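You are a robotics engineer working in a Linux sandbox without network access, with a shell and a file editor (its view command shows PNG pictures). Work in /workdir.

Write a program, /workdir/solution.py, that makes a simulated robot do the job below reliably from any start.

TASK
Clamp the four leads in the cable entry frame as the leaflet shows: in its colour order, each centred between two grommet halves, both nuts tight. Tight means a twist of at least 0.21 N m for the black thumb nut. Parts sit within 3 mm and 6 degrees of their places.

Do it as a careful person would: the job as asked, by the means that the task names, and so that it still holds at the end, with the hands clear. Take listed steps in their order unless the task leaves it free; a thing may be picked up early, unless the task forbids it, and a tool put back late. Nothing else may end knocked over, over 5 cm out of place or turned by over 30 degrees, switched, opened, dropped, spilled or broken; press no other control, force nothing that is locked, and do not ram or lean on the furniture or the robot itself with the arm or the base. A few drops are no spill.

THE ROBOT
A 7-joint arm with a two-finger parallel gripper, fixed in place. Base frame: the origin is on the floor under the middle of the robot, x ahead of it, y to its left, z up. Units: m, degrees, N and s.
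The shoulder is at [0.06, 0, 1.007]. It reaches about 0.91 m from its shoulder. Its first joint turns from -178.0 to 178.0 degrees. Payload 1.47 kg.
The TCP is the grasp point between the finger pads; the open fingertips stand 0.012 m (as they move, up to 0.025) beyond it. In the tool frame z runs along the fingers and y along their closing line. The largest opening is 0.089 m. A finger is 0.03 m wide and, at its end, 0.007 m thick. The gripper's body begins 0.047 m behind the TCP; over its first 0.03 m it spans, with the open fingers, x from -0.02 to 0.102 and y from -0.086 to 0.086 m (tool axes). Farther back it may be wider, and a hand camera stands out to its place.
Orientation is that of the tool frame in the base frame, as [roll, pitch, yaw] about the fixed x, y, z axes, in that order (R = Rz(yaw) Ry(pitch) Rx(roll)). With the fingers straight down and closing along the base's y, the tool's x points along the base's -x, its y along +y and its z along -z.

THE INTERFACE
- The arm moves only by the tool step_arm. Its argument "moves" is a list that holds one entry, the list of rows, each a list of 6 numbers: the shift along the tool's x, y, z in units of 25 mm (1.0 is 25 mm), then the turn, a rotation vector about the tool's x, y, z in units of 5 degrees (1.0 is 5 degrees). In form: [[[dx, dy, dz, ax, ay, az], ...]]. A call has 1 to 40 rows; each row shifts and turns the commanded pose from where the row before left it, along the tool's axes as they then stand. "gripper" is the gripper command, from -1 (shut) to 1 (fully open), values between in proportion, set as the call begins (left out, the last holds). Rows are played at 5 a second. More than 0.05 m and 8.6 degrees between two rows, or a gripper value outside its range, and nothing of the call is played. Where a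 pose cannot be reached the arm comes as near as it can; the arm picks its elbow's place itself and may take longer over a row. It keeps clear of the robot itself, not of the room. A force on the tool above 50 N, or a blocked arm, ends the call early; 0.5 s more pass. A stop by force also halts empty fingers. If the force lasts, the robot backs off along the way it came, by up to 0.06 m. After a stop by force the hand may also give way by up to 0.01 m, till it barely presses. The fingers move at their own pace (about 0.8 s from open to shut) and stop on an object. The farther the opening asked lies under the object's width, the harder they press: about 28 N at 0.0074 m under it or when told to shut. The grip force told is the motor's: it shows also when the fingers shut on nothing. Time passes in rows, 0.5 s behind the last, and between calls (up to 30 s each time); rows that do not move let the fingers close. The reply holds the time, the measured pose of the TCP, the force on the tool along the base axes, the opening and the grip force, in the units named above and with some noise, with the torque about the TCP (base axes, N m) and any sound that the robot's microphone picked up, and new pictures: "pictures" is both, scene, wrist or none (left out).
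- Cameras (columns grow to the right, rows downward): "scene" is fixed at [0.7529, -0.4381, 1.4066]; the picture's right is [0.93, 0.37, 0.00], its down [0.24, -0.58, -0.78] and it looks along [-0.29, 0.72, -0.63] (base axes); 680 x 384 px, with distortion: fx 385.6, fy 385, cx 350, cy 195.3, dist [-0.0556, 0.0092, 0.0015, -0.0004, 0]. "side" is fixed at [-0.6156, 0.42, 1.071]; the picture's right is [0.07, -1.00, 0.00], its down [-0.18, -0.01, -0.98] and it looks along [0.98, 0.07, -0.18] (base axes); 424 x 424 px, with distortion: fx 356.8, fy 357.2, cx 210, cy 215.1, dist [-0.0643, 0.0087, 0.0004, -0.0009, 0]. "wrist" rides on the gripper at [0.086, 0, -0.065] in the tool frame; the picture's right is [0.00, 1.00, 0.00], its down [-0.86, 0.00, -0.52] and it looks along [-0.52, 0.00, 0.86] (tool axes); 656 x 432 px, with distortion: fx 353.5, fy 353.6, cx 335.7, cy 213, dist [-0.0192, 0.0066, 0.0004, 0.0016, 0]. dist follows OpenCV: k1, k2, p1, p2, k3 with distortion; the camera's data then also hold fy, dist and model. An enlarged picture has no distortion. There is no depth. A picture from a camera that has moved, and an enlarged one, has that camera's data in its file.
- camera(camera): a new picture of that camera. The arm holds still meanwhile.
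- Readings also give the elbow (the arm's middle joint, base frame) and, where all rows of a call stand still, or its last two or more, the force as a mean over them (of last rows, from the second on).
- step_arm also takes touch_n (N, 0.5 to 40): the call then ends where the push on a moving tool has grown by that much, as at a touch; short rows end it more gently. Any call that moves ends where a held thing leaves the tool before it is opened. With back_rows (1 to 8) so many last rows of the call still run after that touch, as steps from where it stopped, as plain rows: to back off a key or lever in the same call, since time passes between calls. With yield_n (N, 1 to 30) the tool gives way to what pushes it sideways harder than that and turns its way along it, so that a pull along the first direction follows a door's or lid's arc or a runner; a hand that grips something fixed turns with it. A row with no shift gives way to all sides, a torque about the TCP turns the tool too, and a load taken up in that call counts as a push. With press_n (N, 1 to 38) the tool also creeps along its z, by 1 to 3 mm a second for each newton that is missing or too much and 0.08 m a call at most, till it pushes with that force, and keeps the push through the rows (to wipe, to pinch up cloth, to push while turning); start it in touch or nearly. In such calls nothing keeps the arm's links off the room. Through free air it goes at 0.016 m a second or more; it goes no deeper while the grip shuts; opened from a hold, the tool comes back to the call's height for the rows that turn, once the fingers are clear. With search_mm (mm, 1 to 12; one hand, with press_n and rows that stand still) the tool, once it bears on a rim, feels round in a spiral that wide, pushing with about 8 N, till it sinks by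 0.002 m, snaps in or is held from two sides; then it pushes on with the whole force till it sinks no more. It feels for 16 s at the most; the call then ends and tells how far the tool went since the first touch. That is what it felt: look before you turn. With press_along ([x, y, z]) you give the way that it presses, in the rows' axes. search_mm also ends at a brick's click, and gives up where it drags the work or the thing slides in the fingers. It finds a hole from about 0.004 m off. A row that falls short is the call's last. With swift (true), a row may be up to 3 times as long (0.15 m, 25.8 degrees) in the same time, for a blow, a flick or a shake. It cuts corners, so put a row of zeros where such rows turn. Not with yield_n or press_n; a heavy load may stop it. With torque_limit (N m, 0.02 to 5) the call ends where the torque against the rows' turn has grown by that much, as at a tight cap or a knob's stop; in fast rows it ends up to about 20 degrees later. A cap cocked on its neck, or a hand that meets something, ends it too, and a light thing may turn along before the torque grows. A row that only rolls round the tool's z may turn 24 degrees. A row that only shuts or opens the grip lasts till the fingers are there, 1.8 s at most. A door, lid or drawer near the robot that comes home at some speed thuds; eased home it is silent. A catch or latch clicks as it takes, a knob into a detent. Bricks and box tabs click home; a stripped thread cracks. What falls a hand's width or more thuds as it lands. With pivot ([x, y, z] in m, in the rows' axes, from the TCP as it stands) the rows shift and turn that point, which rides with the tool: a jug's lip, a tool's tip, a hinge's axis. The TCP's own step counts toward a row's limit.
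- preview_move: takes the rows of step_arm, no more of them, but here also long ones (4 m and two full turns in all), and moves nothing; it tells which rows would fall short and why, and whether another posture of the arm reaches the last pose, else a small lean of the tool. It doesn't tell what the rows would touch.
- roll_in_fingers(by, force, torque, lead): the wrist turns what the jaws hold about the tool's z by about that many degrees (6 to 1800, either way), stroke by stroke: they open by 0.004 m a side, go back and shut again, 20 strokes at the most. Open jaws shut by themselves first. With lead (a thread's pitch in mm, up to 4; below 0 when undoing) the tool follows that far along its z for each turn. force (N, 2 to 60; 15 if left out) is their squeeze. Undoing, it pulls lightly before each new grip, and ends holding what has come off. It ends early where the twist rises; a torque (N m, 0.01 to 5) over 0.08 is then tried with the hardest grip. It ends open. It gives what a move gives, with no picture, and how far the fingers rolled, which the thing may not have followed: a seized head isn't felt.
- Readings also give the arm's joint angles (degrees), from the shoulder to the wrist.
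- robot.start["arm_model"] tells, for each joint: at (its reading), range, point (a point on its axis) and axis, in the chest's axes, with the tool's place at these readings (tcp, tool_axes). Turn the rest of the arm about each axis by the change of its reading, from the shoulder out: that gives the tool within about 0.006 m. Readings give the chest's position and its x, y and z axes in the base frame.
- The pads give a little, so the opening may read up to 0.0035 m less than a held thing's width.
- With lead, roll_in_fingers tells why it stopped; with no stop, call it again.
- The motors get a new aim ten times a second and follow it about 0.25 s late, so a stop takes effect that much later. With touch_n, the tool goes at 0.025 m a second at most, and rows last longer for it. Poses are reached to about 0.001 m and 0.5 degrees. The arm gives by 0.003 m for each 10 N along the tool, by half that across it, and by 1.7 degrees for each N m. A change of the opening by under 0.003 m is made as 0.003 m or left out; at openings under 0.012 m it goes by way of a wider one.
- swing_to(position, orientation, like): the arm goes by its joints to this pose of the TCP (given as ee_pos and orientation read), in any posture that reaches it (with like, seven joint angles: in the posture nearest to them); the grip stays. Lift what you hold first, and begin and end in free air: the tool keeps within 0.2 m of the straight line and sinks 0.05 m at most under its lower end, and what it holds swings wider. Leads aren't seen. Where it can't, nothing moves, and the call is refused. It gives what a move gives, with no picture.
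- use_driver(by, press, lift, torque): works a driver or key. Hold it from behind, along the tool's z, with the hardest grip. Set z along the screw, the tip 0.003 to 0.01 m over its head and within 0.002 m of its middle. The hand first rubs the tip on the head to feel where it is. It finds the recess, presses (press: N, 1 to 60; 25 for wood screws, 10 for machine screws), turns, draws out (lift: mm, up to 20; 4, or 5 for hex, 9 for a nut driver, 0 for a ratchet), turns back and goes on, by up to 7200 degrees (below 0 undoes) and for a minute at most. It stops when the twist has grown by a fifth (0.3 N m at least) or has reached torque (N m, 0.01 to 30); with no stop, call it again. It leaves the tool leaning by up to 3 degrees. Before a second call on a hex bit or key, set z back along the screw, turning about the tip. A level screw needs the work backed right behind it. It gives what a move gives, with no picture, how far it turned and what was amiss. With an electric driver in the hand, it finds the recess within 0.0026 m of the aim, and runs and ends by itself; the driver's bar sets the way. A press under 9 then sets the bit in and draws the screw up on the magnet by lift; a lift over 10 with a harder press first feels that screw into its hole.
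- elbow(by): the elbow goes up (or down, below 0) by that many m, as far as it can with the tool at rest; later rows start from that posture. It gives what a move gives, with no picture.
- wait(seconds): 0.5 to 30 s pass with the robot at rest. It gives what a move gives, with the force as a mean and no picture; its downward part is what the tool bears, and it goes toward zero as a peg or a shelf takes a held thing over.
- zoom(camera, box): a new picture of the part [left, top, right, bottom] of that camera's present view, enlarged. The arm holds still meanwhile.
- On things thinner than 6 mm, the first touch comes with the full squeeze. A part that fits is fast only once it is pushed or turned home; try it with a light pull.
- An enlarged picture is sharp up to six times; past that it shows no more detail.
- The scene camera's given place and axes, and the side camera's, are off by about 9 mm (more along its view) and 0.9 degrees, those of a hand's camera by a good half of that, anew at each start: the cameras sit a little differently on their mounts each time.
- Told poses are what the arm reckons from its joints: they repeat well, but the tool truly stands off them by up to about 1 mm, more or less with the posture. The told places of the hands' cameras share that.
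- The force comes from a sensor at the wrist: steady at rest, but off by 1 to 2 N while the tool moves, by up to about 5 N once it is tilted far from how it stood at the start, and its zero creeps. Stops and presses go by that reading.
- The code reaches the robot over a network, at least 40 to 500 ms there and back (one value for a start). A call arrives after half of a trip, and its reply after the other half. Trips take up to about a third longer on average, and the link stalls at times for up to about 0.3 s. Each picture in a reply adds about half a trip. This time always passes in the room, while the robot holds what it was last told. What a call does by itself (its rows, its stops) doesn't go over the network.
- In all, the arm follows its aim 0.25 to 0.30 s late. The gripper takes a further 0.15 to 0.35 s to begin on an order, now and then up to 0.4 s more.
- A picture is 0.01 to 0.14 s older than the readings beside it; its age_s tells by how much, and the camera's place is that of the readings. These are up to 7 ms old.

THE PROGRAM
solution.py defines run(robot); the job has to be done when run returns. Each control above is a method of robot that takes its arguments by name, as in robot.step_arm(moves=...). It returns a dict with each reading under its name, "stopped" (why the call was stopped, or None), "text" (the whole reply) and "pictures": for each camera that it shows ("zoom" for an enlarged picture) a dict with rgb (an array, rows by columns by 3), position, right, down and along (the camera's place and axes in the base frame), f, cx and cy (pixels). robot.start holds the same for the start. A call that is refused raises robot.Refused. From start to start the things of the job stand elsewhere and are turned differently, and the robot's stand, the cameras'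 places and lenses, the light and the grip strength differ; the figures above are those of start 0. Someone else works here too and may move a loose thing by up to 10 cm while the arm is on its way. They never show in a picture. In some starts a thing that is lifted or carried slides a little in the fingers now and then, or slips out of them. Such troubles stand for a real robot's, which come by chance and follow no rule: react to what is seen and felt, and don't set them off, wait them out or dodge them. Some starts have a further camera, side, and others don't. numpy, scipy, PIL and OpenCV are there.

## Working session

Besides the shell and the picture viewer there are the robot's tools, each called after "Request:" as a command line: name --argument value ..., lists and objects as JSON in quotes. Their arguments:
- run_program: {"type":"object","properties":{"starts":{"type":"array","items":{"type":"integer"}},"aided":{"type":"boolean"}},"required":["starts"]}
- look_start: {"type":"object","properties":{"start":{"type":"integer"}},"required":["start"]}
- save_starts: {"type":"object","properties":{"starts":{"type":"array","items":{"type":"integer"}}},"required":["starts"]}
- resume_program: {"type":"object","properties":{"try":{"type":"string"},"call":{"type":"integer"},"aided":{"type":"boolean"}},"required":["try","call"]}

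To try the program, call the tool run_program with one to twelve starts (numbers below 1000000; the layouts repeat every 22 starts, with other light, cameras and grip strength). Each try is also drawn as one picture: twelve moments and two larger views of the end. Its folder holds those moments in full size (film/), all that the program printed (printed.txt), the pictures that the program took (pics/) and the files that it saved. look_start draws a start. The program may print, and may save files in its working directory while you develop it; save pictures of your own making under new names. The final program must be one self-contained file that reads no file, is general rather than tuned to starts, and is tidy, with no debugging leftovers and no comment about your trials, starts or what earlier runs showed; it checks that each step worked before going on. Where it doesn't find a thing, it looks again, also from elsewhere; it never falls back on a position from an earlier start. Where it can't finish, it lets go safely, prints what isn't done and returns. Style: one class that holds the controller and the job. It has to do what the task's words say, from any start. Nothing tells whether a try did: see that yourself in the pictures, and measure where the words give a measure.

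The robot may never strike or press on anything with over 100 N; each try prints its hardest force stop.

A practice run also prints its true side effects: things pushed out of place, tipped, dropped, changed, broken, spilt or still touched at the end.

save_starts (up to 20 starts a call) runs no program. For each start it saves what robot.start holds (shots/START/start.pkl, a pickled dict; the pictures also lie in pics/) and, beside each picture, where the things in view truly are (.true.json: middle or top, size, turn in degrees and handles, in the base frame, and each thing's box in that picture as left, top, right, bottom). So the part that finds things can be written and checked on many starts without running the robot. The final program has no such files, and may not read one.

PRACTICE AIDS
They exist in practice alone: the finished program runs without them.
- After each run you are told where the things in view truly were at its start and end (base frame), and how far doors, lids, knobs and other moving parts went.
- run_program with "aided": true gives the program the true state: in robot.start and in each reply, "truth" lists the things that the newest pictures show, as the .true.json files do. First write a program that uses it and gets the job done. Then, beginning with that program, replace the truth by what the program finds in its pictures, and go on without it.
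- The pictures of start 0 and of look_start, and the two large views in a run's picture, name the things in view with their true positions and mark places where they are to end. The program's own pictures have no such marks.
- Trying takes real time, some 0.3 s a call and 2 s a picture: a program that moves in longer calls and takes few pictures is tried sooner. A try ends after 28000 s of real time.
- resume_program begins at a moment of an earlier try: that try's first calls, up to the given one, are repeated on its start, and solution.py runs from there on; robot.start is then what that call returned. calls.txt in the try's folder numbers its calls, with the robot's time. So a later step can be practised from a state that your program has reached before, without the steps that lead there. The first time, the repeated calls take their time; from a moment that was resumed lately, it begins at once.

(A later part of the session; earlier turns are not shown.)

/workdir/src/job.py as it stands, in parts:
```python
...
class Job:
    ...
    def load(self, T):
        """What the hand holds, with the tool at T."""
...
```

```bash
cd /workdir && sed -n 420,820p src/job.py
```

```text
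            for extra, cost in ((12 * MM, 0), (7 * MM, 10)):
                room = self.room(T, hold.width, hold.width + extra, others)
                if room:
                    yield Record(hold=hold, opening=hold.width + extra, cost=hold.cost + room.cost + cost)
                    break

    def ending(self, thing, grip, width, targets, lift):
        """The best of the target poses at which a thing can be let go with the tool at `grip` on it, or None."""
        others = self.bodies(but=thing)
        ends = [(target, lifted(target @ grip, lift)) for target in targets]
        for target, T in sorted(ends, key=lambda end: -end[1][:3, 0] @ (end[1][:3, 3] - self.chain.shoulder)):
            room = self.room(T, width, width + 6 * MM, others)
            if room:
                return Record(target=target, cost=room.cost)
        return None

    def plan(self, thing, choices, targets, lift):
        """The best of the holds to take the thing to one of the target poses with, or None."""
        best = None
        for way in self.pick_ways(thing, choices):
            if best and way.hold.cost > best.cost - 12:
                break
            end = self.ending(thing, way.hold.pose, way.hold.width, targets, max(lift, 2.5 * MM * way.hold.pinch))
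            if end and (not best or way.cost + end.cost < best.cost):
                best = Record(hold=way.hold, opening=way.opening, cost=way.cost + end.cost, target=end.target)
        return best

    def free_places(self, thing, attitudes):
        """For a few free spots of the bench, the poses in which the thing can lie there, turned from these axes."""
        others = self.bodies(but=thing)
        spots = np.array([self.chain.shoulder + spin(Z, self.facing + turn) @ (radius * X)
                          for radius in (0.38, 0.44, 0.5, 0.56, 0.62) for turn in range(-48, 49, 6)])
        spots[:, 2] = self.bench + 5 * MM
        space = np.min([distance(carry(inverse(T), spots), form.solids) for form, T in others]
                       + [[cv2.pointPolygonTest(self.outline, spot[:2], True) - 30 * MM for spot in spots]], axis=0)
        worth = np.minimum(space, 0.11) - 0.05 * np.linalg.norm(spots - thing.T[:3, 3], axis=1)
        for spot in spots[np.argsort(-worth)[:4]]:
            poses = [pose(spot, spin(Z, yaw) @ R) for R in attitudes for yaw in range(0, 360, 30)]
            poses = [lifted(T, self.bench - lowest([(thing.form, T)])) for T in poses]
            yield [T for T in poses if clearance(thing.form, T, others, 25 * MM) > 20 * MM]

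    def drags(self, thing):
        """The shifts that take a thing along the ground to a more open place, the best first."""
        others, start = self.bodies(but=thing), lifted(thing.T, 1.5 * MM)

        def openness(shift):
            place = thing.T[:3, 3] + shift
            column = place + np.outer(np.arange(12, 100, 15) * MM, Z)
            space = np.min([distance(carry(inverse(T), column), form.solids) for form, T in others], axis=0)
            edge = cv2.pointPolygonTest(self.outline, place[:2], True)
            too_far = max(0, np.linalg.norm((place - self.chain.shoulder)[:2]) - 0.62)
            return np.minimum(space, 50 * MM).mean() + min(edge, 50 * MM) - 0.3 * too_far

        touch = min(0, clearance(thing.form, start, others)) - 0.5 * MM
        shifts = [spin(Z, yaw) @ X * length * MM for yaw in range(0, 360, 20) for length in (20, 40)]
        return sorted((s for s in shifts if openness(s) > openness(0) + 2 * MM and all(
            clearance(thing.form, pose(share * s) @ start, others) > touch for share in (0.25, 0.5, 0.75, 1))),
            key=openness, reverse=True)

    # ------------------------------------------------------------ handling

    def pick(self, thing, way):
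        hold = way.hold
        self.grip(way.opening)
        self.travel(backed(thing.T @ hold.pose, HOVER))
        self.move(backed(thing.T @ hold.pose, HOVER))
        view = self.picture(carry(thing.T, thing.form.corners), 12 * MM)
        covers = nearby(covering(self.lying(but=thing), thing.name), *body(thing))
        spread = (3, 3, 0.02, 0.02, 0.02, 2) if thing.role in ("lead", "bar") else (3, 3, 0.5, 1, 1, 3)
        T = fit([view], *body(thing), spread, FINER, covers)
        if grade([view], thing.kind, thing.form, T, covers) < 0.9:
            raise RuntimeError(f"the {thing.name} is not where it was")
        thing.T = lined_up(thing.role, thing.T, T)
        grasp = thing.T @ hold.pose
        self.move(backed(grasp, 14 * MM), 2)
        if hold.pinch:
            self.pinch(grasp, thing.T[:3, 3], way.opening)
        else:
            self.glide(grasp, 3 * MM, 2, touch_n=5)
            if apart(self.tool, grasp)[0] > 3.5 * MM:
                raise RuntimeError(f"the fingers met something beside the {thing.name}")
            self.grip(0)
        if not -4.5 * MM < self.gap - hold.width < 2.5 * MM:
            raise RuntimeError(f"the {thing.name} is not well in the hand")
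        short = carry(inverse(grasp), self.tool[:3, 3]) * (1, 0, 1)
        self.held = Record(thing=thing, hold=hold, pose=inverse(hold.pose @ pose(short)))
        self.move(backed(self.tool, HOVER))

    def pinch(self, grasp, middle, opening):
        """Takes a washer that lies flat with the very ends of the pads.

        Its rim has high spots that would spring out, so it is tried lightly and turned till the jaws shut far enough."""
        for _ in range(10):
            self.glide(backed(grasp, 2.5 * MM), 5 * MM, touch_n=12)
            self.step([], 6, press_n=5)
            if apart(self.tool, grasp)[0] > 3.5 * MM:
                break
            if not self.grip(20.3 * MM) and self.gap < 20.3 * MM:
                self.grip(17.3 * MM)
                if 18.6 * MM < self.gap < 19.7 * MM and self.squeeze > 5:
                    return
            turn = 22.5 - np.degrees(np.arccos(np.clip(self.gap / (21 * MM), 0.95, 0.995)))
            self.glide(lifted(pose(middle) @ turned(Z, turn) @ pose(-middle) @ self.tool, 2.5 * MM), 5 * MM, touch_n=12)
            self.grip(opening)
        raise RuntimeError("the washer cannot be pinched")

    def release(self):
        """Lets go and backs off."""
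        self.held.thing.T = self.tool @ self.held.pose
        width, self.held = self.held.hold.width, None
        self.grip(width + 6 * MM)
        self.move(backed(self.tool, HOVER))

    def put_down(self, target):
        """Lays the held thing down at the target pose."""
        thing, T = self.held.thing, target @ inverse(self.held.pose)
        self.carry_to(T)
        self.glide(lifted(T, 12 * MM), 10 * MM, 2, touch_n=8)
        self.glide(lifted(T, max(0, self.bench + MM - lowest([(jaws(self.gap), T)]))), 2 * MM, touch_n=4)
        self.release()
        thing.T = pose(thing.T[:3, 3], levelled(thing.T[:3, :3]))
        thing.T = lifted(thing.T, lowest([(thing.form, target)]) - lowest([body(thing)]))

    def put_away(self):
        """Lays the held thing on a free spot of the bench."""
        thing, grip = self.held.thing, inverse(self.held.pose)
        attitude = (self.tool @ self.held.pose)[:3, :3]
        for R in (levelled(attitude), attitude):
            for targets in self.free_places(thing, [R]):
                end = self.ending(thing, grip, self.held.hold.width, targets, 8 * MM)
                if end:
                    return self.put_down(end.target)
        raise RuntimeError(f"no room to put the {thing.name} down")

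    def shift(self, thing, choices, targets):
        """Takes a thing by one of the holds to one of the target poses; tells whether there was a way to."""
        way = self.plan(thing, choices, targets, 3 * MM)
        if way:
            self.pick(thing, way)
            self.put_down(way.target)
        return bool(way)

    def lay_aside(self, thing, attitudes):
        """Moves a thing to a free spot and leaves it there with one of these axes; tells whether there was a way to."""
        turning = angle(attitudes[0][2], thing.T[2, :3]) > 30
        choices = list(holds(thing, (1, 0, -1) if turning else (1,)))
        return any(self.pick_ways(thing, choices)) and any(self.shift(thing, choices, targets)
                                                           for targets in self.free_places(thing, attitudes))

    def perch(self, washer):
        """Moves a washer that can only be pinched onto a rib of the tray, for a deeper grip; tells whether it could."""
        tray = self.the("tray")
        parts = [body(t) for t in self.lying(but=washer) if t.role in PARTS]
        places = [tray.T @ pose(np.multiply((x, 35, RIB_TOP + 1.25), MM)) for x in RIBS if tray]
        return any(clearance(washer.form, T, parts) > 15 * MM and self.shift(washer, holds(washer), alike("washer", T))
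                   for T in sorted(places, key=lambda T: apart(T, washer.T)[0]))

    def drag(self, thing):
        """Draws a thing that cannot be gripped where it lies into the open, with a fingertip on top of it."""
        others, shifts = self.bodies(but=thing), self.drags(thing)
        ways = ((gap, T, shift) for group in (shifts[:3], shifts[3:15]) if group
                for gap, T in fingerings(thing) if self.room(T, gap, gap, others)
                for shift in group if all(self.room(pose(share * shift) @ T, gap, gap, others) for share in (1, 0.6, 0.3)))
        gap, T, shift = next(ways, (0, None, None))
        if T is None:
            raise RuntimeError(f"no way to take the {thing.name}")
        pressing = dict(press_n=6, press_along=(-T[2, :3]).tolist())
        self.grip(gap)
        self.travel(backed(T, HOVER))
        self.settle(backed(T, HOVER))
        self.glide(backed(T, 2 * MM), 4 * MM, touch_n=6)
        self.step([], 6, **pressing)
        self.glide(pose(shift) @ self.tool, 3 * MM, **pressing)
        thing.T = pose(shift) @ thing.T
        self.move(backed(self.tool, HOVER))

    def lay_ready(self, thing, seat):
        """Helps a thing that cannot be fitted from where it lies: turns it, moves it or a neighbour away, or drags it."""
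        near = [t for t in self.lying(but=thing)
                if t.role in PARTS and not t.seat and clearance(*body(thing), [body(t)]) < 15 * MM]
        if not (any(self.lay_aside(thing, attitudes) for attitudes in turnings(thing, seat))
                or any(self.lay_aside(t, [levelled(t.T[:3, :3])]) for t in near)):
            self.drag(thing)

    def insert(self, seat):
        """Takes the held thing to its seat and lets go there."""
        thing, frame = self.held.thing, self.the("frame")
        end = self.ending(thing, inverse(self.held.pose), self.held.hold.width, alike(thing.role, frame.T @ seat.pose),
                          seat.lift + 3 * MM)
        if not end:
            raise RuntimeError(f"the {thing.name} cannot be fitted as it is held")
        target = inverse(frame.T) @ end.target

        def over(height, aside=(0, 0)):
            T = frame.T @ pose(np.r_[aside, 0] * MM) @ target
            return lifted(lined_up(thing.role, self.tool @ self.held.pose, T) @ inverse(self.held.pose), height)

        def look():
            view = self.frame_picture(*self.load(self.tool), (thing.form, frame.T @ target))
            self.see_load(view)
            self.see_frame([view], self.load(view.tool))

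        peek = (0, 35 * (thing.role == "bar") * np.sign(carry(inverse(frame.T), self.chain.shoulder)[1]))
        self.travel(lifted(frame.T @ pose(np.r_[peek, 0] * MM) @ target @ inverse(self.held.pose), seat.entry + 20 * MM))
        look()
        for asides in ([(0, 0)] * 2, [(0, 0), (0, 0), (0.5, 0), (-0.5, 0)], [(0, 0), (0, 0.6), (0, -0.6)],
                       [(1, 0), (-1, 0), (0, 1.1), (0, -1.1)]):
            self.move(over(seat.entry + 6 * MM, peek))
            look()
            if any(peek):
                self.move(over(seat.entry + 6 * MM))
            for aside in asides:
                self.settle(over(min(self.height_over(seat), seat.entry) + 1.5 * MM, aside))
                self.glide(lifted(self.tool, seat.lift - seat.press - self.height_over(seat)), 2 * MM, touch_n=seat.touch)
                if self.height_over(seat) < seat.lift + 2.5 * MM:
                    self.release()
                    thing.T = lifted(lined_up(thing.role, thing.T, frame.T @ target), seat.lift * (thing.role == "nut"))
                    return
            self.move(over(seat.entry + 6 * MM))
        raise RuntimeError(f"the {thing.name} does not go in")

    def height_over(self, seat):
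        """How high the held thing is over its seat."""
        return (self.tool @ self.held.pose)[2, 3] - (self.the("frame").T @ seat.pose)[2, 3]

    def over_nut(self, nut):
        """The pose in which to roll a nut: upright, or with the least lean that brings it within reach."""
        place = carry(self.the("frame").T, (*nut.seat.pose[:2, 3], nut.on_frame[2, 3]))
        for lean in np.arange(0, 8, 0.5):
            axes = fingers_down(heading(place - self.chain.shoulder)) @ spin(Y, lean)
            T = pose(place - (fingertip(0.03) - 3.5 * MM) * axes[:, 2], axes)
            if posture(self.chain, lifted(T, HOVER)) is not None:
                return T
        raise RuntimeError("the nut is out of reach")

    def tighten(self, nut):
        """Rolls a nut down its stud till it is tight."""
        frame, seat = self.the("frame"), nut.seat
        self.grip(0.042)
        self.travel(lifted(self.over_nut(nut), HOVER))
        self.move(lifted(self.over_nut(nut), HOVER))
        self.see_frame([self.frame_picture(body(nut))], [])
        self.settle(lifted(self.over_nut(nut), 12 * MM))
        self.move(self.over_nut(nut), 2)
        for _ in range(8):
            stopped = self.read(self.robot.roll_in_fingers(by=1800, force=20, torque=NUT_TORQUE, lead=THREAD_PITCH))
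            if stopped:
                break
        self.move(lifted(self.tool, HOVER))
        self.seat(nut, None)
        nut.T = frame.T @ seat.pose
        self.inspect(nut, 0)
        self.accept(nut)
        if "torque asked for" not in (stopped or "") or nut.on_frame[2, 3] > seat.pose[2, 3] + 2 * MM:
            raise RuntimeError("the nut is not tight")

    # ------------------------------------------------------------ the steps

    def seat(self, thing, seat):
        """Notes that a thing sits at this seat, which then tells its pose but for a nut's height, or at none."""
        frame = self.the("frame").T
        thing.seat, seen = seat, inverse(frame) @ thing.T
        if seat:
            rise = (seen[2, 3] - seat.pose[2, 3]) * (thing.role == "nut")
            thing.on_frame = lined_up(thing.role, seen, lifted(seat.pose, rise))
        self.set_frame(frame)

    def choose(self, seat):
        """The loose part for a seat: first one that lies on the frame, then one that is the right way up."""
        frame = self.the("frame")
        return min(self.find(seat.name), key=lambda t: (clearance(*body(t), [body(frame)]) > 15 * MM,
                                                        -round(t.T[2, 2] * seat.pose[2, 2]), apart(t.T, frame.T)[0]))

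    def fill_seat(self, seat, attempt):
        """Takes one step towards having a part at this seat, which counts once it has been seen there."""
        frame = self.the("frame")
        thing = self.choose(seat)
        self.inspect(thing, attempt)
        if self.accept(thing):
            return
        above = [t for t in self.fitted(*PARTS) if rests_on(t.seat, seat)]
        if above:
            top = max(above, key=lambda t: t.T[2, 3])
            self.seat(top, None)
            return self.lay_ready(top, seat)
        way = self.plan(thing, [hold for hold in holds(thing) if hold.fits], alike(thing.role, frame.T @ seat.pose), seat.lift)
        if not way:
            return self.lay_ready(thing, seat)
        if way.hold.pinch and attempt < 8 and self.perch(thing):
            return
        self.pick(thing, way)
        self.insert(seat)
        view = self.frame_picture(body(thing))
        self.see_frame([view], [body(thing)])
        if self.refit([view], thing):
            self.accept(thing)

    def accept(self, thing):
        """Notes that a thing is fitted, if it lies at an empty seat of its kind."""
        for seat in self.unfilled():
            if seat.name == thing.name and sits(thing, seat, self.the("frame").T):
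                self.seat(thing, seat)
        return thing.seat is not None

    def unfilled(self):
        return [seat for seat in self.steps if not any(t.seat is seat for t in self.things)]

    def misplaced(self, parts, slack, attempt=0):
        """Looks over the frame and tells which of these fitted parts are not seen at their seats."""
        frame = self.the("frame")
        views = self.look_twice(carry(frame.T, frame.form.corners), 70 * MM, attempt)
        self.find_frame(views)
        return [t for t in parts if not (self.refit(views, t) and sits(t, t.seat, frame.T, slack))]

    def fitted(self, *roles):
        return [t for t in self.things if t.seat and t.role in roles]

    def review(self, attempt):
        """Finds the frame again and, while the bar is not on, takes back the parts that have been disturbed."""
        halves = self.fitted("half") if attempt > 2 else []
        parts = self.fitted("lead") + [t for t in halves if not any(rests_on(u.seat, t.seat) for u in halves)]
        for thing in self.misplaced([] if self.fitted("bar") else parts, 1.2, attempt):
            self.seat(thing, None)

    def recover(self, attempt):
        """Gets the hand empty and clear after a step went wrong, and looks at how things lie now."""
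        place = self.tool[:3, 3]
        self.get_clear()
        if not self.held:
            self.grip(OPEN)
            if self.lost():
                self.look_around(place, attempt)
            if self.lost() or attempt % 4 == 3:
                self.survey(attempt)
        self.review(attempt)
        if self.held:
            self.put_away()

    def lost(self):
        """Whether there is a part whose place is not known."""
        return any(missing(self.things, sort) for sort in self.kinds.values() if sort.role in PARTS)

    def get_clear(self):
        """Frees the hand, unless it still holds something, and raises it."""
        with contextlib.suppress(RuntimeError):
            self.step([], 3)
        if not self.held:
            self.grip(max(self.gap + 6 * MM, 20 * MM))
        if lowest([(jaws(self.gap), self.tool), *self.load(self.tool)]) < self.bench + CRUISE - HOVER:
            self.glide(backed(self.tool, HOVER), 5 * MM, touch_n=25)
        self.rise()

    def advance(self, attempt):
        """Takes the next step of the job."""
        seats_left = self.unfilled()
        if not self.steps:
            self.prepare(attempt)
        elif seats_left and seats_left[0].name == "bar" and not self.reviewed:
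            self.review(attempt)
            self.reviewed = True
        elif seats_left:
            self.fill_seat(seats_left[0], attempt)
        else:
            self.tighten(self.fitted("nut")[self.tightened % 2])
            self.tightened += 1

    def progress(self):
        return bool(self.steps) + len(self.steps) - len(self.unfilled()) + self.tightened

    def work(self):
        """Goes through the steps till the job is done or a step has failed too often."""
        best, attempt, trouble = 0, 0, None
        while self.tightened < TIGHTENINGS and attempt < MOST_ATTEMPTS:
            try:
                if self.steps and (trouble or attempt % 5 == 4):
                    self.recover(attempt)
                trouble = None
                self.advance(attempt)
            except (RuntimeError, self.robot.Refused) as error:
                trouble = error
            best, attempt = (self.progress(), 0) if self.progress() > best else (best, attempt + 1)
        self.finish(trouble)

    def finish(self, trouble):
        """Leaves the hand empty and clear, and prints what is not done."""
        undone = [f"the {seat.name} at {seat.pose[0, 3] / MM:.0f} mm is not fitted" for seat in self.unfilled()]
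        if self.tightened < TIGHTENINGS:
            undone.append(f"the nuts are not tight ({trouble or 'too many tries'})")
        try:
            self.get_clear()
            if self.held:
                self.put_away()
            if not undone:
                undone = [f"the {t.name} may be out of place" for t in self.misplaced(self.fitted("lead", "bar", "nut"), 1.6)]
            self.rise()
        except (RuntimeError, self.robot.Refused) as error:
            undone.append(str(error))
        print("Not done: " + "; ".join(undone) if undone else "Done.")
```

```bash
cd /workdir && cat src/plan.py src/hand.py; cat dw.py tracer.py hooks.py lg
```

```text
# ---------------------------------------------------------------- holds and seats

LEANS = (0, 8, -8, 16, -16, 24, -24, 32, -32, 40, -40, 48, -48, 56, -56)


def grips(thing):
    """Where the jaws can close on a thing, in its own axes and mm.

    Each grip is the closing axis, the middle of the grip, the depths to which the fingertips may bite (the best
    first), and whether the thing can be fitted from it."""
    if thing.role == "half":
        bites = (14, 11, 7.5) if thing.T[2, 2] > -0.5 else (11, 9, 7.5)
        return [(s * axis, (0, 0, 0), bites, axis is Y) for axis in (Y, X, Z) for s in SIDES]
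    if thing.role == "lead":
        bites = thing.form.high[0] / MM + np.array([11, 6, 4])
        return [(s * X, (0, y, 0), bites, abs(y) > 50 and s * y < 0) for y in (60, -60, 0) for s in SIDES]
    if thing.role == "bar":
        return [(s * axis, (x, 0, 0), (11, 9, 6), axis is Y and 25 < -s * x < 45)
                for x in (28, -28, 40, -40, 0, 14, -14, 55, -55, 70, -70) for axis in (Y, Z) for s in SIDES]
    around = [spin(Z, a) for a in range(0, 360, 15)]
    return [(R @ Y, R @ X * aside, (9, 6, 4, 2.5) if thing.role == "washer" else (14, 11, 9, 7), True)
            for R in around for aside in (0, 7, -7)]


def holds(thing, corners=(1,)):
    """The poses of the tool against the thing in which it may be picked up.

    A leaning finger takes the thing near its lower corner (1), in its middle (0) or near its upper corner (-1)."""
    R = thing.T[:3, :3]
    for closing, middle, bites, fits in grips(thing):
        if abs(R[2] @ closing) > 0.4:
            continue
        up = max((s * a for a in (X, Y, Z) for s in SIDES if abs(a @ closing) < 1e-6), key=lambda a: R[2] @ a)
        between = [s.corners for s in thing.form.solids
                   if abs((s.middle - np.multiply(middle, MM)) @ np.cross(closing, up)) < s.radius + 16 * MM]
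        width = np.ptp(np.vstack(between) @ closing)
        off_middle = 0.2 * abs(middle[0]) if thing.role in ("bar", "lead") else 5 * np.linalg.norm(middle)
        fingers = jaws(width).solids[0].corners
        for lean, corner in itertools.product(LEANS, corners):
            along = spin(closing, lean) @ -up
            axes = np.column_stack([np.cross(closing, along), closing, along])
            anchor = np.array([-corner * np.clip(lean / 2, -9, 9) * MM, 0, fingertip(width)])
            G = pose(np.multiply(middle, MM) - axes @ anchor, axes)
            slack = (thing.form.corners @ up).max() - (carry(G, fingers) @ up).min()
            for rank, bite in enumerate(np.add(bites, (1 - corner) * 9 * abs(np.sin(np.radians(lean))))):
                cost = abs(lean) + angle(R @ along, -Z) + 10 * rank + off_middle + 30 * abs(R[2] @ closing)
                if bite > 3 or abs(lean) < 30:
                    yield Record(pose=pose((slack - bite * MM) * up) @ G, width=width, fits=fits, cost=cost,
                                 pinch=bite < 3)


def fingerings(thing):
    """The gaps and poses of the tool at which a fingertip rests on top of the thing, the most upright first."""
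    top = carry(thing.T, thing.form.corners)[:, 2].max()
    spots = thing.T[:3, 3] + np.vstack([(0, 0, 0), circle(6 * MM, (0, 0, 0), 6)])
    ends = [(0, 0), (0, 12), (0, -12)] + [(s * lean, -s * 12) for lean in (16, 32, 48) for s in SIDES]
    for (lean, x), spot, y, yaw in itertools.product(ends, spots, (0, 16, -16, 40, -40), range(0, 360, 15)):
        gap, axes = 2 * abs(y) * MM, fingers_down(yaw) @ spin(Y, lean)
        T = pose(spot - axes @ (x * MM, (y + 4.5 * np.sign(y)) * MM, fingertip(gap)), axes)
        yield gap, lifted(T, top - lowest([(jaws(gap), T)]))


def seats(order):
    """The leaflet's steps: what goes where on the frame.

    A part has to go in straight from `entry` above its seat. It is aimed `press` deeper than where it is let go,
    which is `lift` above its seat, and stops at a push of `touch` N."""
    def seat(name, x, z, entry, touch, press=0.0, lift=0.0, turn=LEVEL):
        return Record(name=name, pose=pose((x * MM, 0, z * MM)) @ turn, entry=entry * MM, touch=touch,
                      press=press * MM, lift=lift * MM)

    lanes = list(zip(SLOTS, order))
    return ([seat(half, x, RAIL_TOP + 9, POST_TOP - RAIL_TOP, 9, press=1.5) for x, (_, half) in lanes]
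            + [seat(lead, x, RAIL_TOP + 17.4, 8.6, 3, lift=0.6) for x, (lead, _) in lanes]
            + [seat(half, x, POST_TOP - 9, 18, 9, press=1.5, turn=OVER) for x, (_, half) in lanes]
            + [seat("bar", 0, POST_TOP + 6, STUD_TOP - POST_TOP, 4, lift=0.8)]
            + [seat("washer", x, POST_TOP + 13.25, STUD_TOP - POST_TOP - 12, 3, lift=8) for x in STUDS]
            + [seat("nut", x, POST_TOP + 23.4, STUD_TOP - POST_TOP - 14, 5, press=2, lift=7.4) for x in STUDS])


def rests_on(upper, lower):
    """Whether a part at one seat is in the way of the other seat."""
    x, _, z = upper.pose[:3, 3] - lower.pose[:3, 3]
    return z > MM and (abs(x) < MM or "bar" in (upper.name, lower.name))


def alike(role, T):
    """The poses that look the same as T for a thing of this role."""
    return [T @ turned(Z, a) for a in range(0, 360, 15 if role in ("washer", "nut") else 180)]


def lined_up(role, T, target):
    """The pose that looks the same as the target and is the least turn away from T."""
    if role in ("washer", "nut", "lead"):
        axis = Y if role == "lead" else Z
        own, wanted = T[:3, :3] @ axis, target[:3, :3] @ axis
        if role != "nut" and own @ wanted < 0:
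            wanted = -wanted
        return pose(target[:3, 3], spin(np.cross(own, wanted), angle(own, wanted)) @ T[:3, :3])
    return min(alike(role, target), key=lambda U: apart(T, U)[1])


def levelled(R):
    """The axes turned the least way till one of them is upright."""
    up = max((s * axis for axis in R.T for s in SIDES), key=lambda axis: axis[2])
    return spin(np.cross(up, Z), angle(up, Z)) @ R


def turnings(thing, seat):
    """The axes with which a thing may be put down to get nearer to the way up that its seat asks, the best first.

    The last choice is to leave it the way up that it is."""
    R = levelled(thing.T[:3, :3])
    top = R[:, 2] * np.sign(seat.pose[2, 2])
    if thing.role in ("lead", "washer") or top[2] > 0.5 or thing.role == "bar" and top[2] < -0.5:
        return [[R]]
    if top[2] < -0.5:
        return [[spin(R[:, 1], 90 * s) @ R for s in SIDES], [R]]
    tops = [top, -top] if thing.role == "bar" else [top]
    return [[spin(np.cross(top, Z), degrees) @ R for top in tops] for degrees in (90, 70, 50, 38, 0)]


def sits(thing, seat, frame, slack=1):
    """Whether a thing lies at its seat; a nut may stand as high over it as where it is let go."""
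    miss = offset(lined_up(thing.role, thing.T, frame @ seat.pose), thing.T)
    near, straight = 2 * MM * slack, (8 if thing.role in ("washer", "nut") else 4) * slack
    return (np.linalg.norm(miss[:2]) < near and -near < miss[2] < near + seat.lift * (thing.role == "nut")
            and np.degrees(np.linalg.norm(miss[3:])) < straight)


def arm_clearance(chain, joints, bodies):
    """The least distance from the forearm and the wrist to the bodies."""
    points = forward(chain, joints)[1]
    line = np.linspace(points[3], points[5], 8)
    return min((distance(carry(inverse(T), line), form.solids).min() for form, T in bodies), default=1) - 60 * MM


def way_in(T):
    """The direction, as near to straight up as the jaws allow, in which the open hand leaves the pose."""
    return unit(Z - T[2, 1] * T[:3, 1])


def backed(T, by):
    return pose(by * way_in(T)) @ T


# ---------------------------------------------------------------- the hand (mm, in the tool's axes)

OPEN = 89 * MM
CAMERA = pose((0.086, 0, -0.065), spin(Y, -31.15) @ np.column_stack([Y, -X, Z]))


def fingertip(gap):
    """How far the fingertips stand beyond the TCP at this opening."""
    return (np.sqrt(55 ** 2 - (gap / MM / 2 - 9) ** 2) - 29.75) * MM


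def finger_shape(gap):
    """The pads and the ends of the fingers, exact enough to calibrate the camera on."""
    g, tip = gap / MM / 2, fingertip(gap) / MM
    solids = [plate((-15.9, s * (g + 2.05), tip - 45), (15.9, s * (g + 7.05), tip), 3.8) for s in SIDES]
    solids += [plate((-14.8, s * g, tip - 38.5), (14.8, s * (g + 2.04), tip - 1.25), 3.15) for s in SIDES]
    return shape(solids, cut=lambda p: (p[:, 2] < tip - 29) & (np.abs(p[:, 1]) > g + 0.5))


@functools.cache
def jaw_shape(millimetres):
    """The room that the fingers and their links take up."""
    g, tip = millimetres / 2, fingertip(millimetres * MM) / MM
    solids = []
    for s in SIDES:
        solids += [plate((-16, s * g, tip - 42), (16, s * (g + 7), tip), 3.8),
                   block((-9, s * (g + 6), tip - 40), (9, s * (g + 13.5), tip - 12)),
                   solid([(a * x, s * y, z) for a in SIDES for x, z, ys in
                          ((14, tip - 29, (g + 5, g + 22)), (20, -47, (g, g + 42)), (20, -80, (5, g + 42))) for y in ys])]
    return shape(solids)


@functools.cache
def wrist_shape():
    """The room that the hand's body, its camera and the wrist take up."""
    return shape([block((-20, -45, -80), (20, 45, -47)), block((-42, -52, -175), (42, 52, -77), 8),
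                  block((68, -24, -95), (106, 24, -45), 6), block((30, -20, -160), (95, 20, -85), 6),
                  block((-72, -22, -170), (-30, 22, -105), 4), lathe([(50, -340), (50, -160)], sides=12)], grain=8 * MM)


def jaws(gap):
    return jaw_shape(round(gap / MM))
import sys,json,glob,os,pickle,time
for _f in ('geo','kin','models','hand','vision','plan','job'):
    if os.path.exists(f'/workdir/src/{_f}.py'): exec(compile(open(f'/workdir/src/{_f}.py').read(),f'/workdir/src/{_f}.py','exec'))
np.set_printoptions(precision=4,suppress=True,linewidth=170)
sys.path.insert(0,'/workdir')
from mont import mont
def overlay(v,bodies,covers=(),s=1,gain=1.4,spacing=4):
    im=(255*(v.rgb[...,::-1]/255.)**(1/gain)).astype(np.uint8); im=cv2.resize(im,None,fx=s,fy=s,interpolation=cv2.INTER_CUBIC)
    for form,T in bodies:
        for p in edge_points(v,form,T,covers,spacing).pixel:
            x,y=np.round((p+0.5)*s-0.5).astype(int); im[y,x:x+2]=(0,0,255)
    return im
def loadpic(f):
    c=json.load(open(f.replace('.png','.json'))); c['rgb']=cv2.imread(f)[...,::-1].copy(); return c
def asview(c,mount=None,gap=0.0888):
    A=np.c_[c['right'],c['down'],c['along']]
    return make_view(c,np.array(c['position'])-A@CAMERA[:3,:3].T@CAMERA[:3,3],CAMERA if mount is None else mount,gap)
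def survey(s):
    cs=[loadpic(f) for f in sorted(glob.glob(glob.glob(f'runs/01[45]_start{s}')[0]+'/pics/*zoom.png'))]
    f=f'tmp/mount{s}.npy'
    if not os.path.exists(f):
        M,q=calibrate([asview(c) for c in cs[:10:2]]); np.save(f,M); print(s,'mount',(offset(CAMERA,M)*[1e3,1e3,1e3,57.3,57.3,57.3]).round(2),round(q,2))
    vs=[asview(c,np.load(f)) for c in cs]; h=bench_hue([v.rgb for v in vs])
    return [add_tints(v,h) for v in vs]
HEAD={s:(0 if s in (3,7,8,11,14,17,18,19) else 45) for s in range(22)}
def things_of(s):
    return [Record(name=n,role=catalogue()[n].role,form=catalogue()[n].forms[i],T=T) for n,i,T in pickle.load(open(f'/workdir/tmp/things{s}.pk','rb'))]
def crop(v,t,half=None,s=4,gain=1.8,draw=True):
    c=project(v,t.T[:3,3]).round().astype(int); h=half or int(t.form.radius/MM*scale(v,t.T)*1.25+6)
    im=np.pad(overlay(v,[body(t)] if draw else [],s=s,gain=gain,spacing=2),((h*s,h*s),(h*s,h*s),(0,0)))
    c=np.clip(c,0,[655,431]); return im[c[1]*s:(c[1]+2*h)*s,c[0]*s:(c[0]+2*h)*s].copy()
def topview(s,res=0.0016):
    vs=survey(s); a,b=np.meshgrid(np.arange(0.65,-0.65,-res),np.arange(1.0,0.25,-res)); P=np.stack([b,a,0*a+0.75],-1)@spin(Z,HEAD[s]).T
    best=np.full(a.shape,1e9); out=np.zeros(a.shape+(3,),np.uint8)
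    for v in vs:
        u=project(v,P); d=np.linalg.norm(u-[335,190],axis=-1); ok=inside(v,u)&~((u[...,1]>270)&(np.abs(u[...,0]-335)>60))&(d<best)
        out[ok]=sample(v.rgb,u)[ok]; best[ok]=d[ok]
    r=np.hypot(P[...,0]-.06,P[...,1]); out[np.abs(r-0.725)<res/2]=(255,0,0)
    return out[...,::-1].copy()
def replay(run,state):
    """a Job without a robot, and a function that gives the view of a zoom call"""
    D=glob.glob(f'/workdir/runs/{run}*')[0]+'/'; j=Job.__new__(Job); vars(j).update(pickle.load(open(D+f'state_{state}.pk','rb')))
    meta=pickle.load(open(D+'meta.pk','rb')); fs=sorted(glob.glob(D+'pics/*zoom.png'),key=lambda f:int(f.split('/')[-1].split('_')[0])); cs=sorted(meta); fs=fs[-len(cs):]
    def at(c):
        m=meta[c]; v=add_tints(make_view(loadpic(fs[cs.index(c)]),m['tool'][:3,3],j.mount,m['gap']),j.hue); v.held=m['held']; return v
    return j,at,cs
def d6(A,B,R=np.eye(3)):
    d=offset(A,B); return ' '.join('%.2f'%x for x in np.r_[R.T@d[:3]/MM,np.degrees(R.T@d[3:])])
"""dev only: logs and overlays round the Job's methods"""
from dw import *
import dw, traceback
class Tr: pass
class Abort(Exception): pass
def install(robot, maxtrouble):
    os.makedirs('ov',exist_ok=True); log=open('log.txt','w',buffering=1); st=Tr(); st.calls=0; st.t=0; st.truth=None; st.t0=time.time(); st.troubles=0
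    def say(*a): print(f'c{st.calls} t{st.t:.0f}',*a,file=log)
    class R:
        Refused=robot.Refused; start=robot.start
        def __getattr__(s,n):
            f=getattr(robot,n)
            def g(**k):
                try: o=f(**k)
                except robot.Refused as e: say('!REFUSED',n,e,k if n=='swing_to' else '',st.joints); raise
                st.calls+=1; st.t=o.get('time_s',st.t)
                if 'ee_pos' in o: st.before,st.last=getattr(st,'last',o),o; st.joints=o['joint angles']
                if o.get('truth'): st.truth=o['truth']
                if o.get('stopped'): say(('' if 'as much as was asked' in o['stopped'] or 'torque asked' in o['stopped'] else '!')+'STOP',n,o['stopped'].replace('the force on the tool changed by as much as was asked','touch').split('; the commanded')[0][:130])
                if 'sound' in o.get('text','') or 'heard' in o.get('text',''): say('!SOUND',[l for l in o['text'].split('\n') if 'sound' in l or 'heard' in l])
                if n=='roll_in_fingers': say('roll',o.get('fingers rolled'),o.get('strokes'),o['ee_pos'],o['joint angles'][-1],o['torque'])
                return o
            return g
    def ov(tag,view,bodies,covers=()):
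        cv2.imwrite(f'ov/{st.calls:04d}_{tag}.jpg',overlay(view,bodies,covers,gain=1.6),[1,90])
    def wrap(name,before=None,after=None):
        f=getattr(Job,name)
        def g(j,*a,**k):
            b=before(j,*a,**k) if before else None
            try: r=f(j,*a,**k)
            except RuntimeError as e:
                if not getattr(e,'told',0):
                    say('!TROUBLE',name,str(e).split('; the comm')[0]); e.told=1; st.troubles+=1; st.save()
                    if st.troubles>=maxtrouble: raise Abort()
                raise
            if after: after(j,r,b,*a,**k)
            return r
        setattr(Job,name,g)
    st.say,st.ov,st.wrap=say,ov,wrap
    import hooks; hooks.add(st,dw)
    return R(),st
def save(j,f):
    d={k:v for k,v in vars(j).items() if k!='robot'}; pickle.dump(d,open(f,'wb'))
def go(robot,state=None,main=None,maxtrouble=5,maxtime=2600,maxattempt=9):
    r,st=install(robot,maxtrouble); st.maxtime=maxtime; st.maxattempt=maxattempt
    if state:
        j=Job.__new__(Job); vars(j).update(pickle.load(open(state,'rb'))); j.robot=r; st.calls=int(state.split('_')[-1][:-3]); st.last=robot.start
        K=catalogue(); new=seats([(j.steps[4+i].name,j.steps[i].name) for i in range(4)]) if len(j.steps)==17 else j.steps
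        for a,b in zip(j.steps,new): vars(a).update(vars(b))
        j.kinds['nut'].forms[:]=K['nut'].forms
        for t in j.things:
            if t.role=='nut': t.form=K['nut'].forms[0]
        if 'ee_pos' in robot.start: j.read({**robot.start,'stopped':None})
    else: j=Job(r)
    st.save=lambda: (save(j,f'state_{st.calls}.pk'),pickle.dump(st.meta,open('meta.pk','wb')))
    try: main(j,st) if main else j.work()
    except Abort: print('ABORT')
    except Exception as e: open('exc.txt','w').write(traceback.format_exc()); print('EXC',repr(e))
    st.save()
    print('fitted',sum(bool(t.seat) for t in j.things),'tight',j.tightened,'calls',st.calls,'t',st.t,'real %.0f cpu %.0f'%(time.time()-st.t0,time.process_time()),'troubles',st.troubles)
def only(keep,tighten=True):
    """a main that fits only these seats"""
    def main(j,st):
        j.prepare(0); j.steps=[j.steps[i] for i in keep]; j.reviewed=True
        if not tighten: Job.tighten=lambda j,n:None
        j.work()
    return main
def loose(j,st):
    """a main that leaves the nuts loose"""
    Job.tighten=lambda j,n:None
    j.work()
def dropping(drops,seed=0,upto=17,keep=None,recover=False):
    """a main that lets the parts for these seats fall on their way (list; repeats allowed)"""
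    def main(j,st):
        rng=np.random.default_rng(seed); todo=list(drops); insert=Job.insert
        Job.tighten=lambda j,n:None
        if keep and not j.steps: j.prepare(0); j.steps=[j.steps[i] for i in keep]
        def ins(j,seat):
            i=[x is seat for x in j.steps].index(True)
            if i>=upto: raise Abort()
            if i not in todo: return insert(j,seat)
            todo.remove(i); f=rng.uniform(-.5,1); th=j.held.thing
            end=j.ending(th,inverse(j.held.pose),j.held.hold.width,alike(th.role,j.the('frame').T@seat.pose),seat.lift+3*MM)
            goal=j.raised(end.target@inverse(j.held.pose)); top=j.raised(j.tool)
            if f<0: d=offset(j.tool,top); j.glide(nudged(j.tool,d*min(1,-2*f)),15*MM); path=[]
            else:
                j.rise(); q=posture(j.chain,goal); q0=j.joints; qf=q0+(q-q0)*f; j.swing(forward(j.chain,qf)[0],qf)
                path=[nudged(j.tool,offset(j.tool,goal)*[1,1,1,0,0,0]/max(apart(j.tool,goal)[0],.1)*.02*k) for k in range(1,5)]
            st.say('!DROP',th.name,'f %.2f'%f,'at',(carry(inverse(j.the('frame').T),(j.tool@j.held.pose)[:3,3])/MM).round())
            j.step(path,3,gripper=float(np.clip(2*(j.gap+.012)/OPEN-1,-1,1)))
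        Job.insert=ins
        if recover: j.recover(1)
        j.work()
    return main
from dw import *
def add(st,dw):
    say,ov,wrap=st.say,st.ov,st.wrap
    def desc(j,t): return '%s r%.0f a%.0f z%.1f t%.0f'%(t.name,100*np.linalg.norm(t.T[:2,3]-[.06,0]),heading(t.T[:3,3]-[.06,0,0]),(t.T[2,3]-j.bench)/MM,angle(t.T[:3,2],Z))
    def miss(j): return [n for n,k in j.kinds.items() if missing(j.things,k)]
    def a_zoom(j,v,b,box): st.view=v; st.meta[st.calls]=dict(tool=v.tool,gap=v.gap,held=j.held and (j.held.thing.name,j.held.pose),things=[(t.name,t.kind.forms.index(t.form) if len(t.kind.forms)>1 and t.form.high[0]>1 else int(t.role=='lead' and t.form.high[0]<.009),t.T,bool(t.seat)) for t in j.things])
    st.meta={}; wrap('zoom',after=a_zoom)
    def a_prep(j,r,b,*a): say('!bench',round(j.bench,4),'facing',round(j.facing),'missing',miss(j),'weak',[(t.name,round(float(t.grade),2)) for t in j.things if t.grade<1.25 and t.role not in('rack','tray')]); st.save()
    wrap('prepare',after=a_prep)
    def a_take(j,r,b,*a,**k):
        new=[t for t in j.things if not any(t is u for u in b)]
        if j.steps and len(new)<4: say('!found',[desc(j,t)+' g%.2f'%t.grade for t in new],'missing',miss(j))
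    wrap('take_in',lambda j,*a,**k:list(j.things),a_take)
    wrap('seat',lambda j,t,s:inverse(j.the('frame').T)@t.T,lambda j,r,b,t,s:s and (say('SEAT',[x is s for x in j.steps].index(True),t.name,d6(lined_up(t.role,b,s.pose),b)),st.save()))
    def b_refit(j,views,t,*a):
        s=best_fit(views,t.kind,[body(t)],covering(j.lying(but=t),t.name)); return t.T,s.grade
    def a_refit(j,r,b,views,t,*a):
        say(('!'*int(b[1]<1.25 and t.role not in('rack','tray'))+'refit' if r else '!'*int(b[1]>0)+'refit failed'),len(views),desc(j,t),'g%.2f'%b[1],'d',d6(b[0],lined_up(t.role,b[0],t.T)))
        cv2.imwrite(f'ov/{st.calls:04d}_refit_{t.role}.jpg',np.hstack([overlay(v,[body(t)],covering(j.lying(but=t),t.name),gain=1.6) for v in views[:2]]))
    wrap('refit',b_refit,a_refit)
    def a_plan(j,w,b,t,*a,**k):
        say(('' if not w or w.cost<45 else '!')+'plan %s %.1fs'%(t.name,time.time()-b),w and 'lean %.0f/%.0f extra %.0f cost %.0f pinch %d at %s'%(angle((t.T@w.hold.pose)[:3,2],-Z),angle((w.target@w.hold.pose)[:3,2],-Z),(w.opening-w.hold.width)/MM,w.cost,w.hold.pinch,(carry(w.hold.pose,[0,0,fingertip(w.hold.width)])/MM).round(1)))
    wrap('plan',lambda *a,**k:time.time(),a_plan)
    def a_pick(j,r,b,t,w):
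        say('picked d',d6(b,t.T),'gap %.1f'%(j.gap/MM)); ov('pick',st.view,[body(t)])
    wrap('pick',lambda j,t,w:t.T,a_pick)
    def a_load(j,r,b,v):
        s=support([v],*j.load(v.tool)[0],blur=.2); say(('!' if np.mean(s)<.42 or apart(b,j.held.pose)[0]>2*MM else '')+'load',j.held.thing.role,d6(b,j.held.pose),'s%.2f w%.2f'%s,'gap %.1f'%(j.gap/MM))
    wrap('see_load',lambda j,v:j.held.pose,a_load)
    def a_frame(j,r,b,vs,c):
        F=j.the('frame'); s=support(vs,*body(F),c); say(('!' if apart(b,F.T)[0]>2.5*MM or s[1]<.42 else '')+'frame d',d6(b,F.T,b[:3,:3]),'z %.2f'%((F.T[2,3]-j.bench)/MM),'s%.2f w%.2f'%s)
        if j.held: ov('frame',vs[0],[body(F)]+list(c),[])
    wrap('see_frame',lambda j,*a:j.the('frame').T,a_frame)
    def a_ff(j,r,b,vs): say('!'*int(apart(b,j.the('frame').T)[0]>2*MM)+'find_frame d',d6(b,j.the('frame').T,b[:3,:3]))
    wrap('find_frame',lambda j,*a:j.the('frame').T,a_ff)
    def wrench(j):
        R=j.the('frame').T[:3,:3]; o,b=st.last,st.before; F=np.subtract(o['contact_force'],b['contact_force']); M=np.subtract(o['torque'],b['torque'])
        M=M+np.cross(j.tool[:3,3]-(j.tool@j.held.pose)[:3,3],F); return 'F',(F@R).round(1),'M',(M@R*1000).round()
    def a_glide(j,r,b,*a,**k):
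        if r and j.held: say('   at',(carry(inverse(j.the('frame').T),(j.tool@j.held.pose)[:3,3])/MM).round(1),*wrench(j))
    wrap('glide',None,a_glide)
    def b_grip(j,g):
        if 0: say('   before grip z %.2f'%((j.tool[2,3]+fingertip(j.gap)*j.tool[2,2]-j.bench)/MM),'F',st.last['contact_force'])
    def a_grip(j,r,b,g):
        if .017<g<.0204 and not g==.02: say('   after grip z %.2f'%((j.tool[2,3]+fingertip(j.gap)*j.tool[2,2]-j.bench)/MM),'F',st.last['contact_force'],'gap %.1f'%(j.gap/MM),st.last['gripper_force'])
    wrap('grip',b_grip,a_grip)
    def b_rel(j): say('release at',(carry(inverse(j.the('frame').T),(j.tool@j.held.pose)[:3,3])/MM).round(1),*wrench(j))
    wrap('release',b_rel)
    for n in ('survey','look_around','recover','put_away','lay_ready','tighten','perch','drag','review'): wrap(n,lambda j,*a,n=n,**k:say(('' if n in('tighten','review') else '!')+n,*[x for x in a if isinstance(x,int)]))
    def a_step(j,r,b,path,rests=0,**k):
        if 'press_along' in k: say('   press z %.1f'%((lowest([(jaws(j.gap),j.tool)])-j.bench)/MM),st.last['contact_force'],'moved',(offset(b,j.tool)[:3]/MM).round(1))
    wrap('step',lambda j,*a,**k:j.tool,a_step)
    def b_adv(j,a):
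        import tracer
        if st.t>st.maxtime or a>st.maxattempt: raise tracer.Abort()
    wrap('advance',b_adv)
    for n in ('insert','read_leaflet','travel','move','fill_seat','inspect'): wrap(n)
#!/bin/bash
for d in /workdir/runs/$1*; do echo "== $(basename $d)"; grep -E '!|SEAT' $d/log.txt | grep -v -E 'TROUBLE.*slipped|SOUND|left the tool|!recover|!lay_ready|!look_around' | sed -E 's/ t[0-9]+ !?/ /' | cut -c1-${2:-120}; [ -f $d/exc.txt ] && tail -8 $d/exc.txt; done
```

```bash
cd /workdir && ls runs/043_start96 | head -80; ls runs/043_start96/pics | wc -l; cat runs/043_start96/printed.txt | head -60; ls shots; nproc; df -h . | tail -1
```

```text
calls.txt
film
film.png
log.txt
meta.pk
ov
pics
printed.txt
solution.py
state_1056.pk
state_108.pk
state_1098.pk
state_1140.pk
state_1188.pk
state_150.pk
state_200.pk
state_232.pk
state_264.pk
state_303.pk
state_334.pk
state_366.pk
state_445.pk
state_497.pk
state_529.pk
state_558.pk
state_61.pk
state_678.pk
state_693.pk
state_702.pk
state_831.pk
state_879.pk
state_927.pk
582
ABORT
fitted 1 tight 0 calls 1188 t 2196.6 real 2854 cpu 801 troubles 9
0
1
10
11
12
13
14
15
16
17
18
19
2
20
21
28
3
4
5
6
7
8
9
2
/dev/vda        252G  5.1G   77G   7% /
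```

```bash
cd /workdir && cat shots/6/pics/*wrist*.true.json 2>/dev/null | python3 -c "
import sys,json
d=json.load(sys.stdin)
print(type(d))
for t in (d if isinstance(d,list) else d.get('things',d)): print(json.dumps(t)[:330])
" | head -40; ls shots/6 shots/6/pics
```

```text
<class 'dict'>
{"name": "cable entry frame", "centre": [0.327, 0.493, 0.782], "size": [0.25, 0.076, 0.084], "yaw": 68.0, "tilt": 0, "foot_top_z": [0.74, 0.824], "box": [337, 123, 558, 262]}
{"name": "orange sample lead", "centre": [0.131, 0.605, 0.765], "size": [0.021, 0.172, 0.021], "yaw": -45.0, "tilt": 0, "foot_top_z": [0.755, 0.776], "box": [606, -15, 676, 79]}
{"name": "blue grommet half", "centre": [0.236, 0.324, 0.749], "size": [0.043, 0.034, 0.018], "yaw": 174.0, "tilt": 0, "foot_top_z": [0.74, 0.758], "box": [279, 90, 316, 139]}
{"name": "blue grommet half", "centre": [0.588, 0.11, 0.749], "size": [0.043, 0.034, 0.018], "yaw": -57.0, "tilt": 180, "foot_top_z": [0.74, 0.758]}
{"name": "yellow sample lead", "centre": [0.166, 0.569, 0.763], "size": [0.016, 0.172, 0.016], "yaw": -45.0, "tilt": 0, "foot_top_z": [0.755, 0.771], "box": [520, -15, 616, 114]}
{"name": "black grommet half", "centre": [0.42, 0.144, 0.749], "size": [0.043, 0.034, 0.018], "yaw": -24.0, "tilt": 0, "foot_top_z": [0.74, 0.758], "box": [148, 238, 185, 279]}
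{"name": "black grommet half", "centre": [0.484, 0.021, 0.749], "size": [0.043, 0.034, 0.018], "yaw": -77.0, "tilt": 180, "foot_top_z": [0.74, 0.758], "box": [65, 280, 113, 311]}
{"name": "green sample lead", "centre": [0.058, 0.779, 0.751], "size": [0.021, 0.172, 0.021], "yaw": -40.0, "tilt": 152, "foot_top_z": [0.737, 0.765]}
{"name": "blue grommet half", "centre": [0.68, 0.029, 0.749], "size": [0.043, 0.034, 0.018], "yaw": -176.0, "tilt": 0, "foot_top_z": [0.74, 0.758]}
{"name": "blue grommet half", "centre": [0.441, 0.338, 0.749], "size": [0.043, 0.034, 0.018], "yaw": -67.0, "tilt": 180, "foot_top_z": [0.74, 0.758], "box": [296, 253, 337, 289]}
{"name": "white sample lead", "centre": [0.095, 0.64, 0.763], "size": [0.016, 0.172, 0.016], "yaw": -45.0, "tilt": 0, "foot_top_z": [0.755, 0.771]}
{"name": "black grommet half", "centre": [0.569, -0.055, 0.749], "size": [0.043, 0.034, 0.018], "yaw": 100.0, "tilt": 0, "foot_top_z": [0.74, 0.758], "box": [37, 323, 83, 351]}
{"name": "black grommet half", "centre": [0.307, 0.221, 0.749], "size": [0.043, 0.034, 0.018], "yaw": -71.0, "tilt": 180, "foot_top_z": [0.74, 0.758], "box": [183, 156, 235, 200]}
{"name": "clamp bar", "centre": [0.537, 0.358, 0.756], "size": [0.224, 0.03, 0.012], "yaw": -46.0, "tilt": 5, "foot_top_z": [0.74, 0.772], "box": [273, 271, 399, 373]}
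{"name": "brass washer", "centre": [0.507, 0.281, 0.756], "size": [0.021, 0.021, 0.002], "yaw": -137.0, "tilt": 0, "foot_top_z": [0.755, 0.757], "box": [270, 305, 285, 318]}
{"name": "brass washer", "centre": [0.548, 0.263, 0.747], "size": [0.021, 0.021, 0.002], "yaw": -141.0, "tilt": 0, "foot_top_z": [0.746, 0.748], "box": [262, 321, 276, 332]}
shots/6:
pics
start.pkl

shots/6/pics:
000_scene.json
000_scene.png
000_scene.true.json
000_side.json
000_side.png
000_side.true.json
000_wrist.json
000_wrist.png
000_wrist.true.json
```

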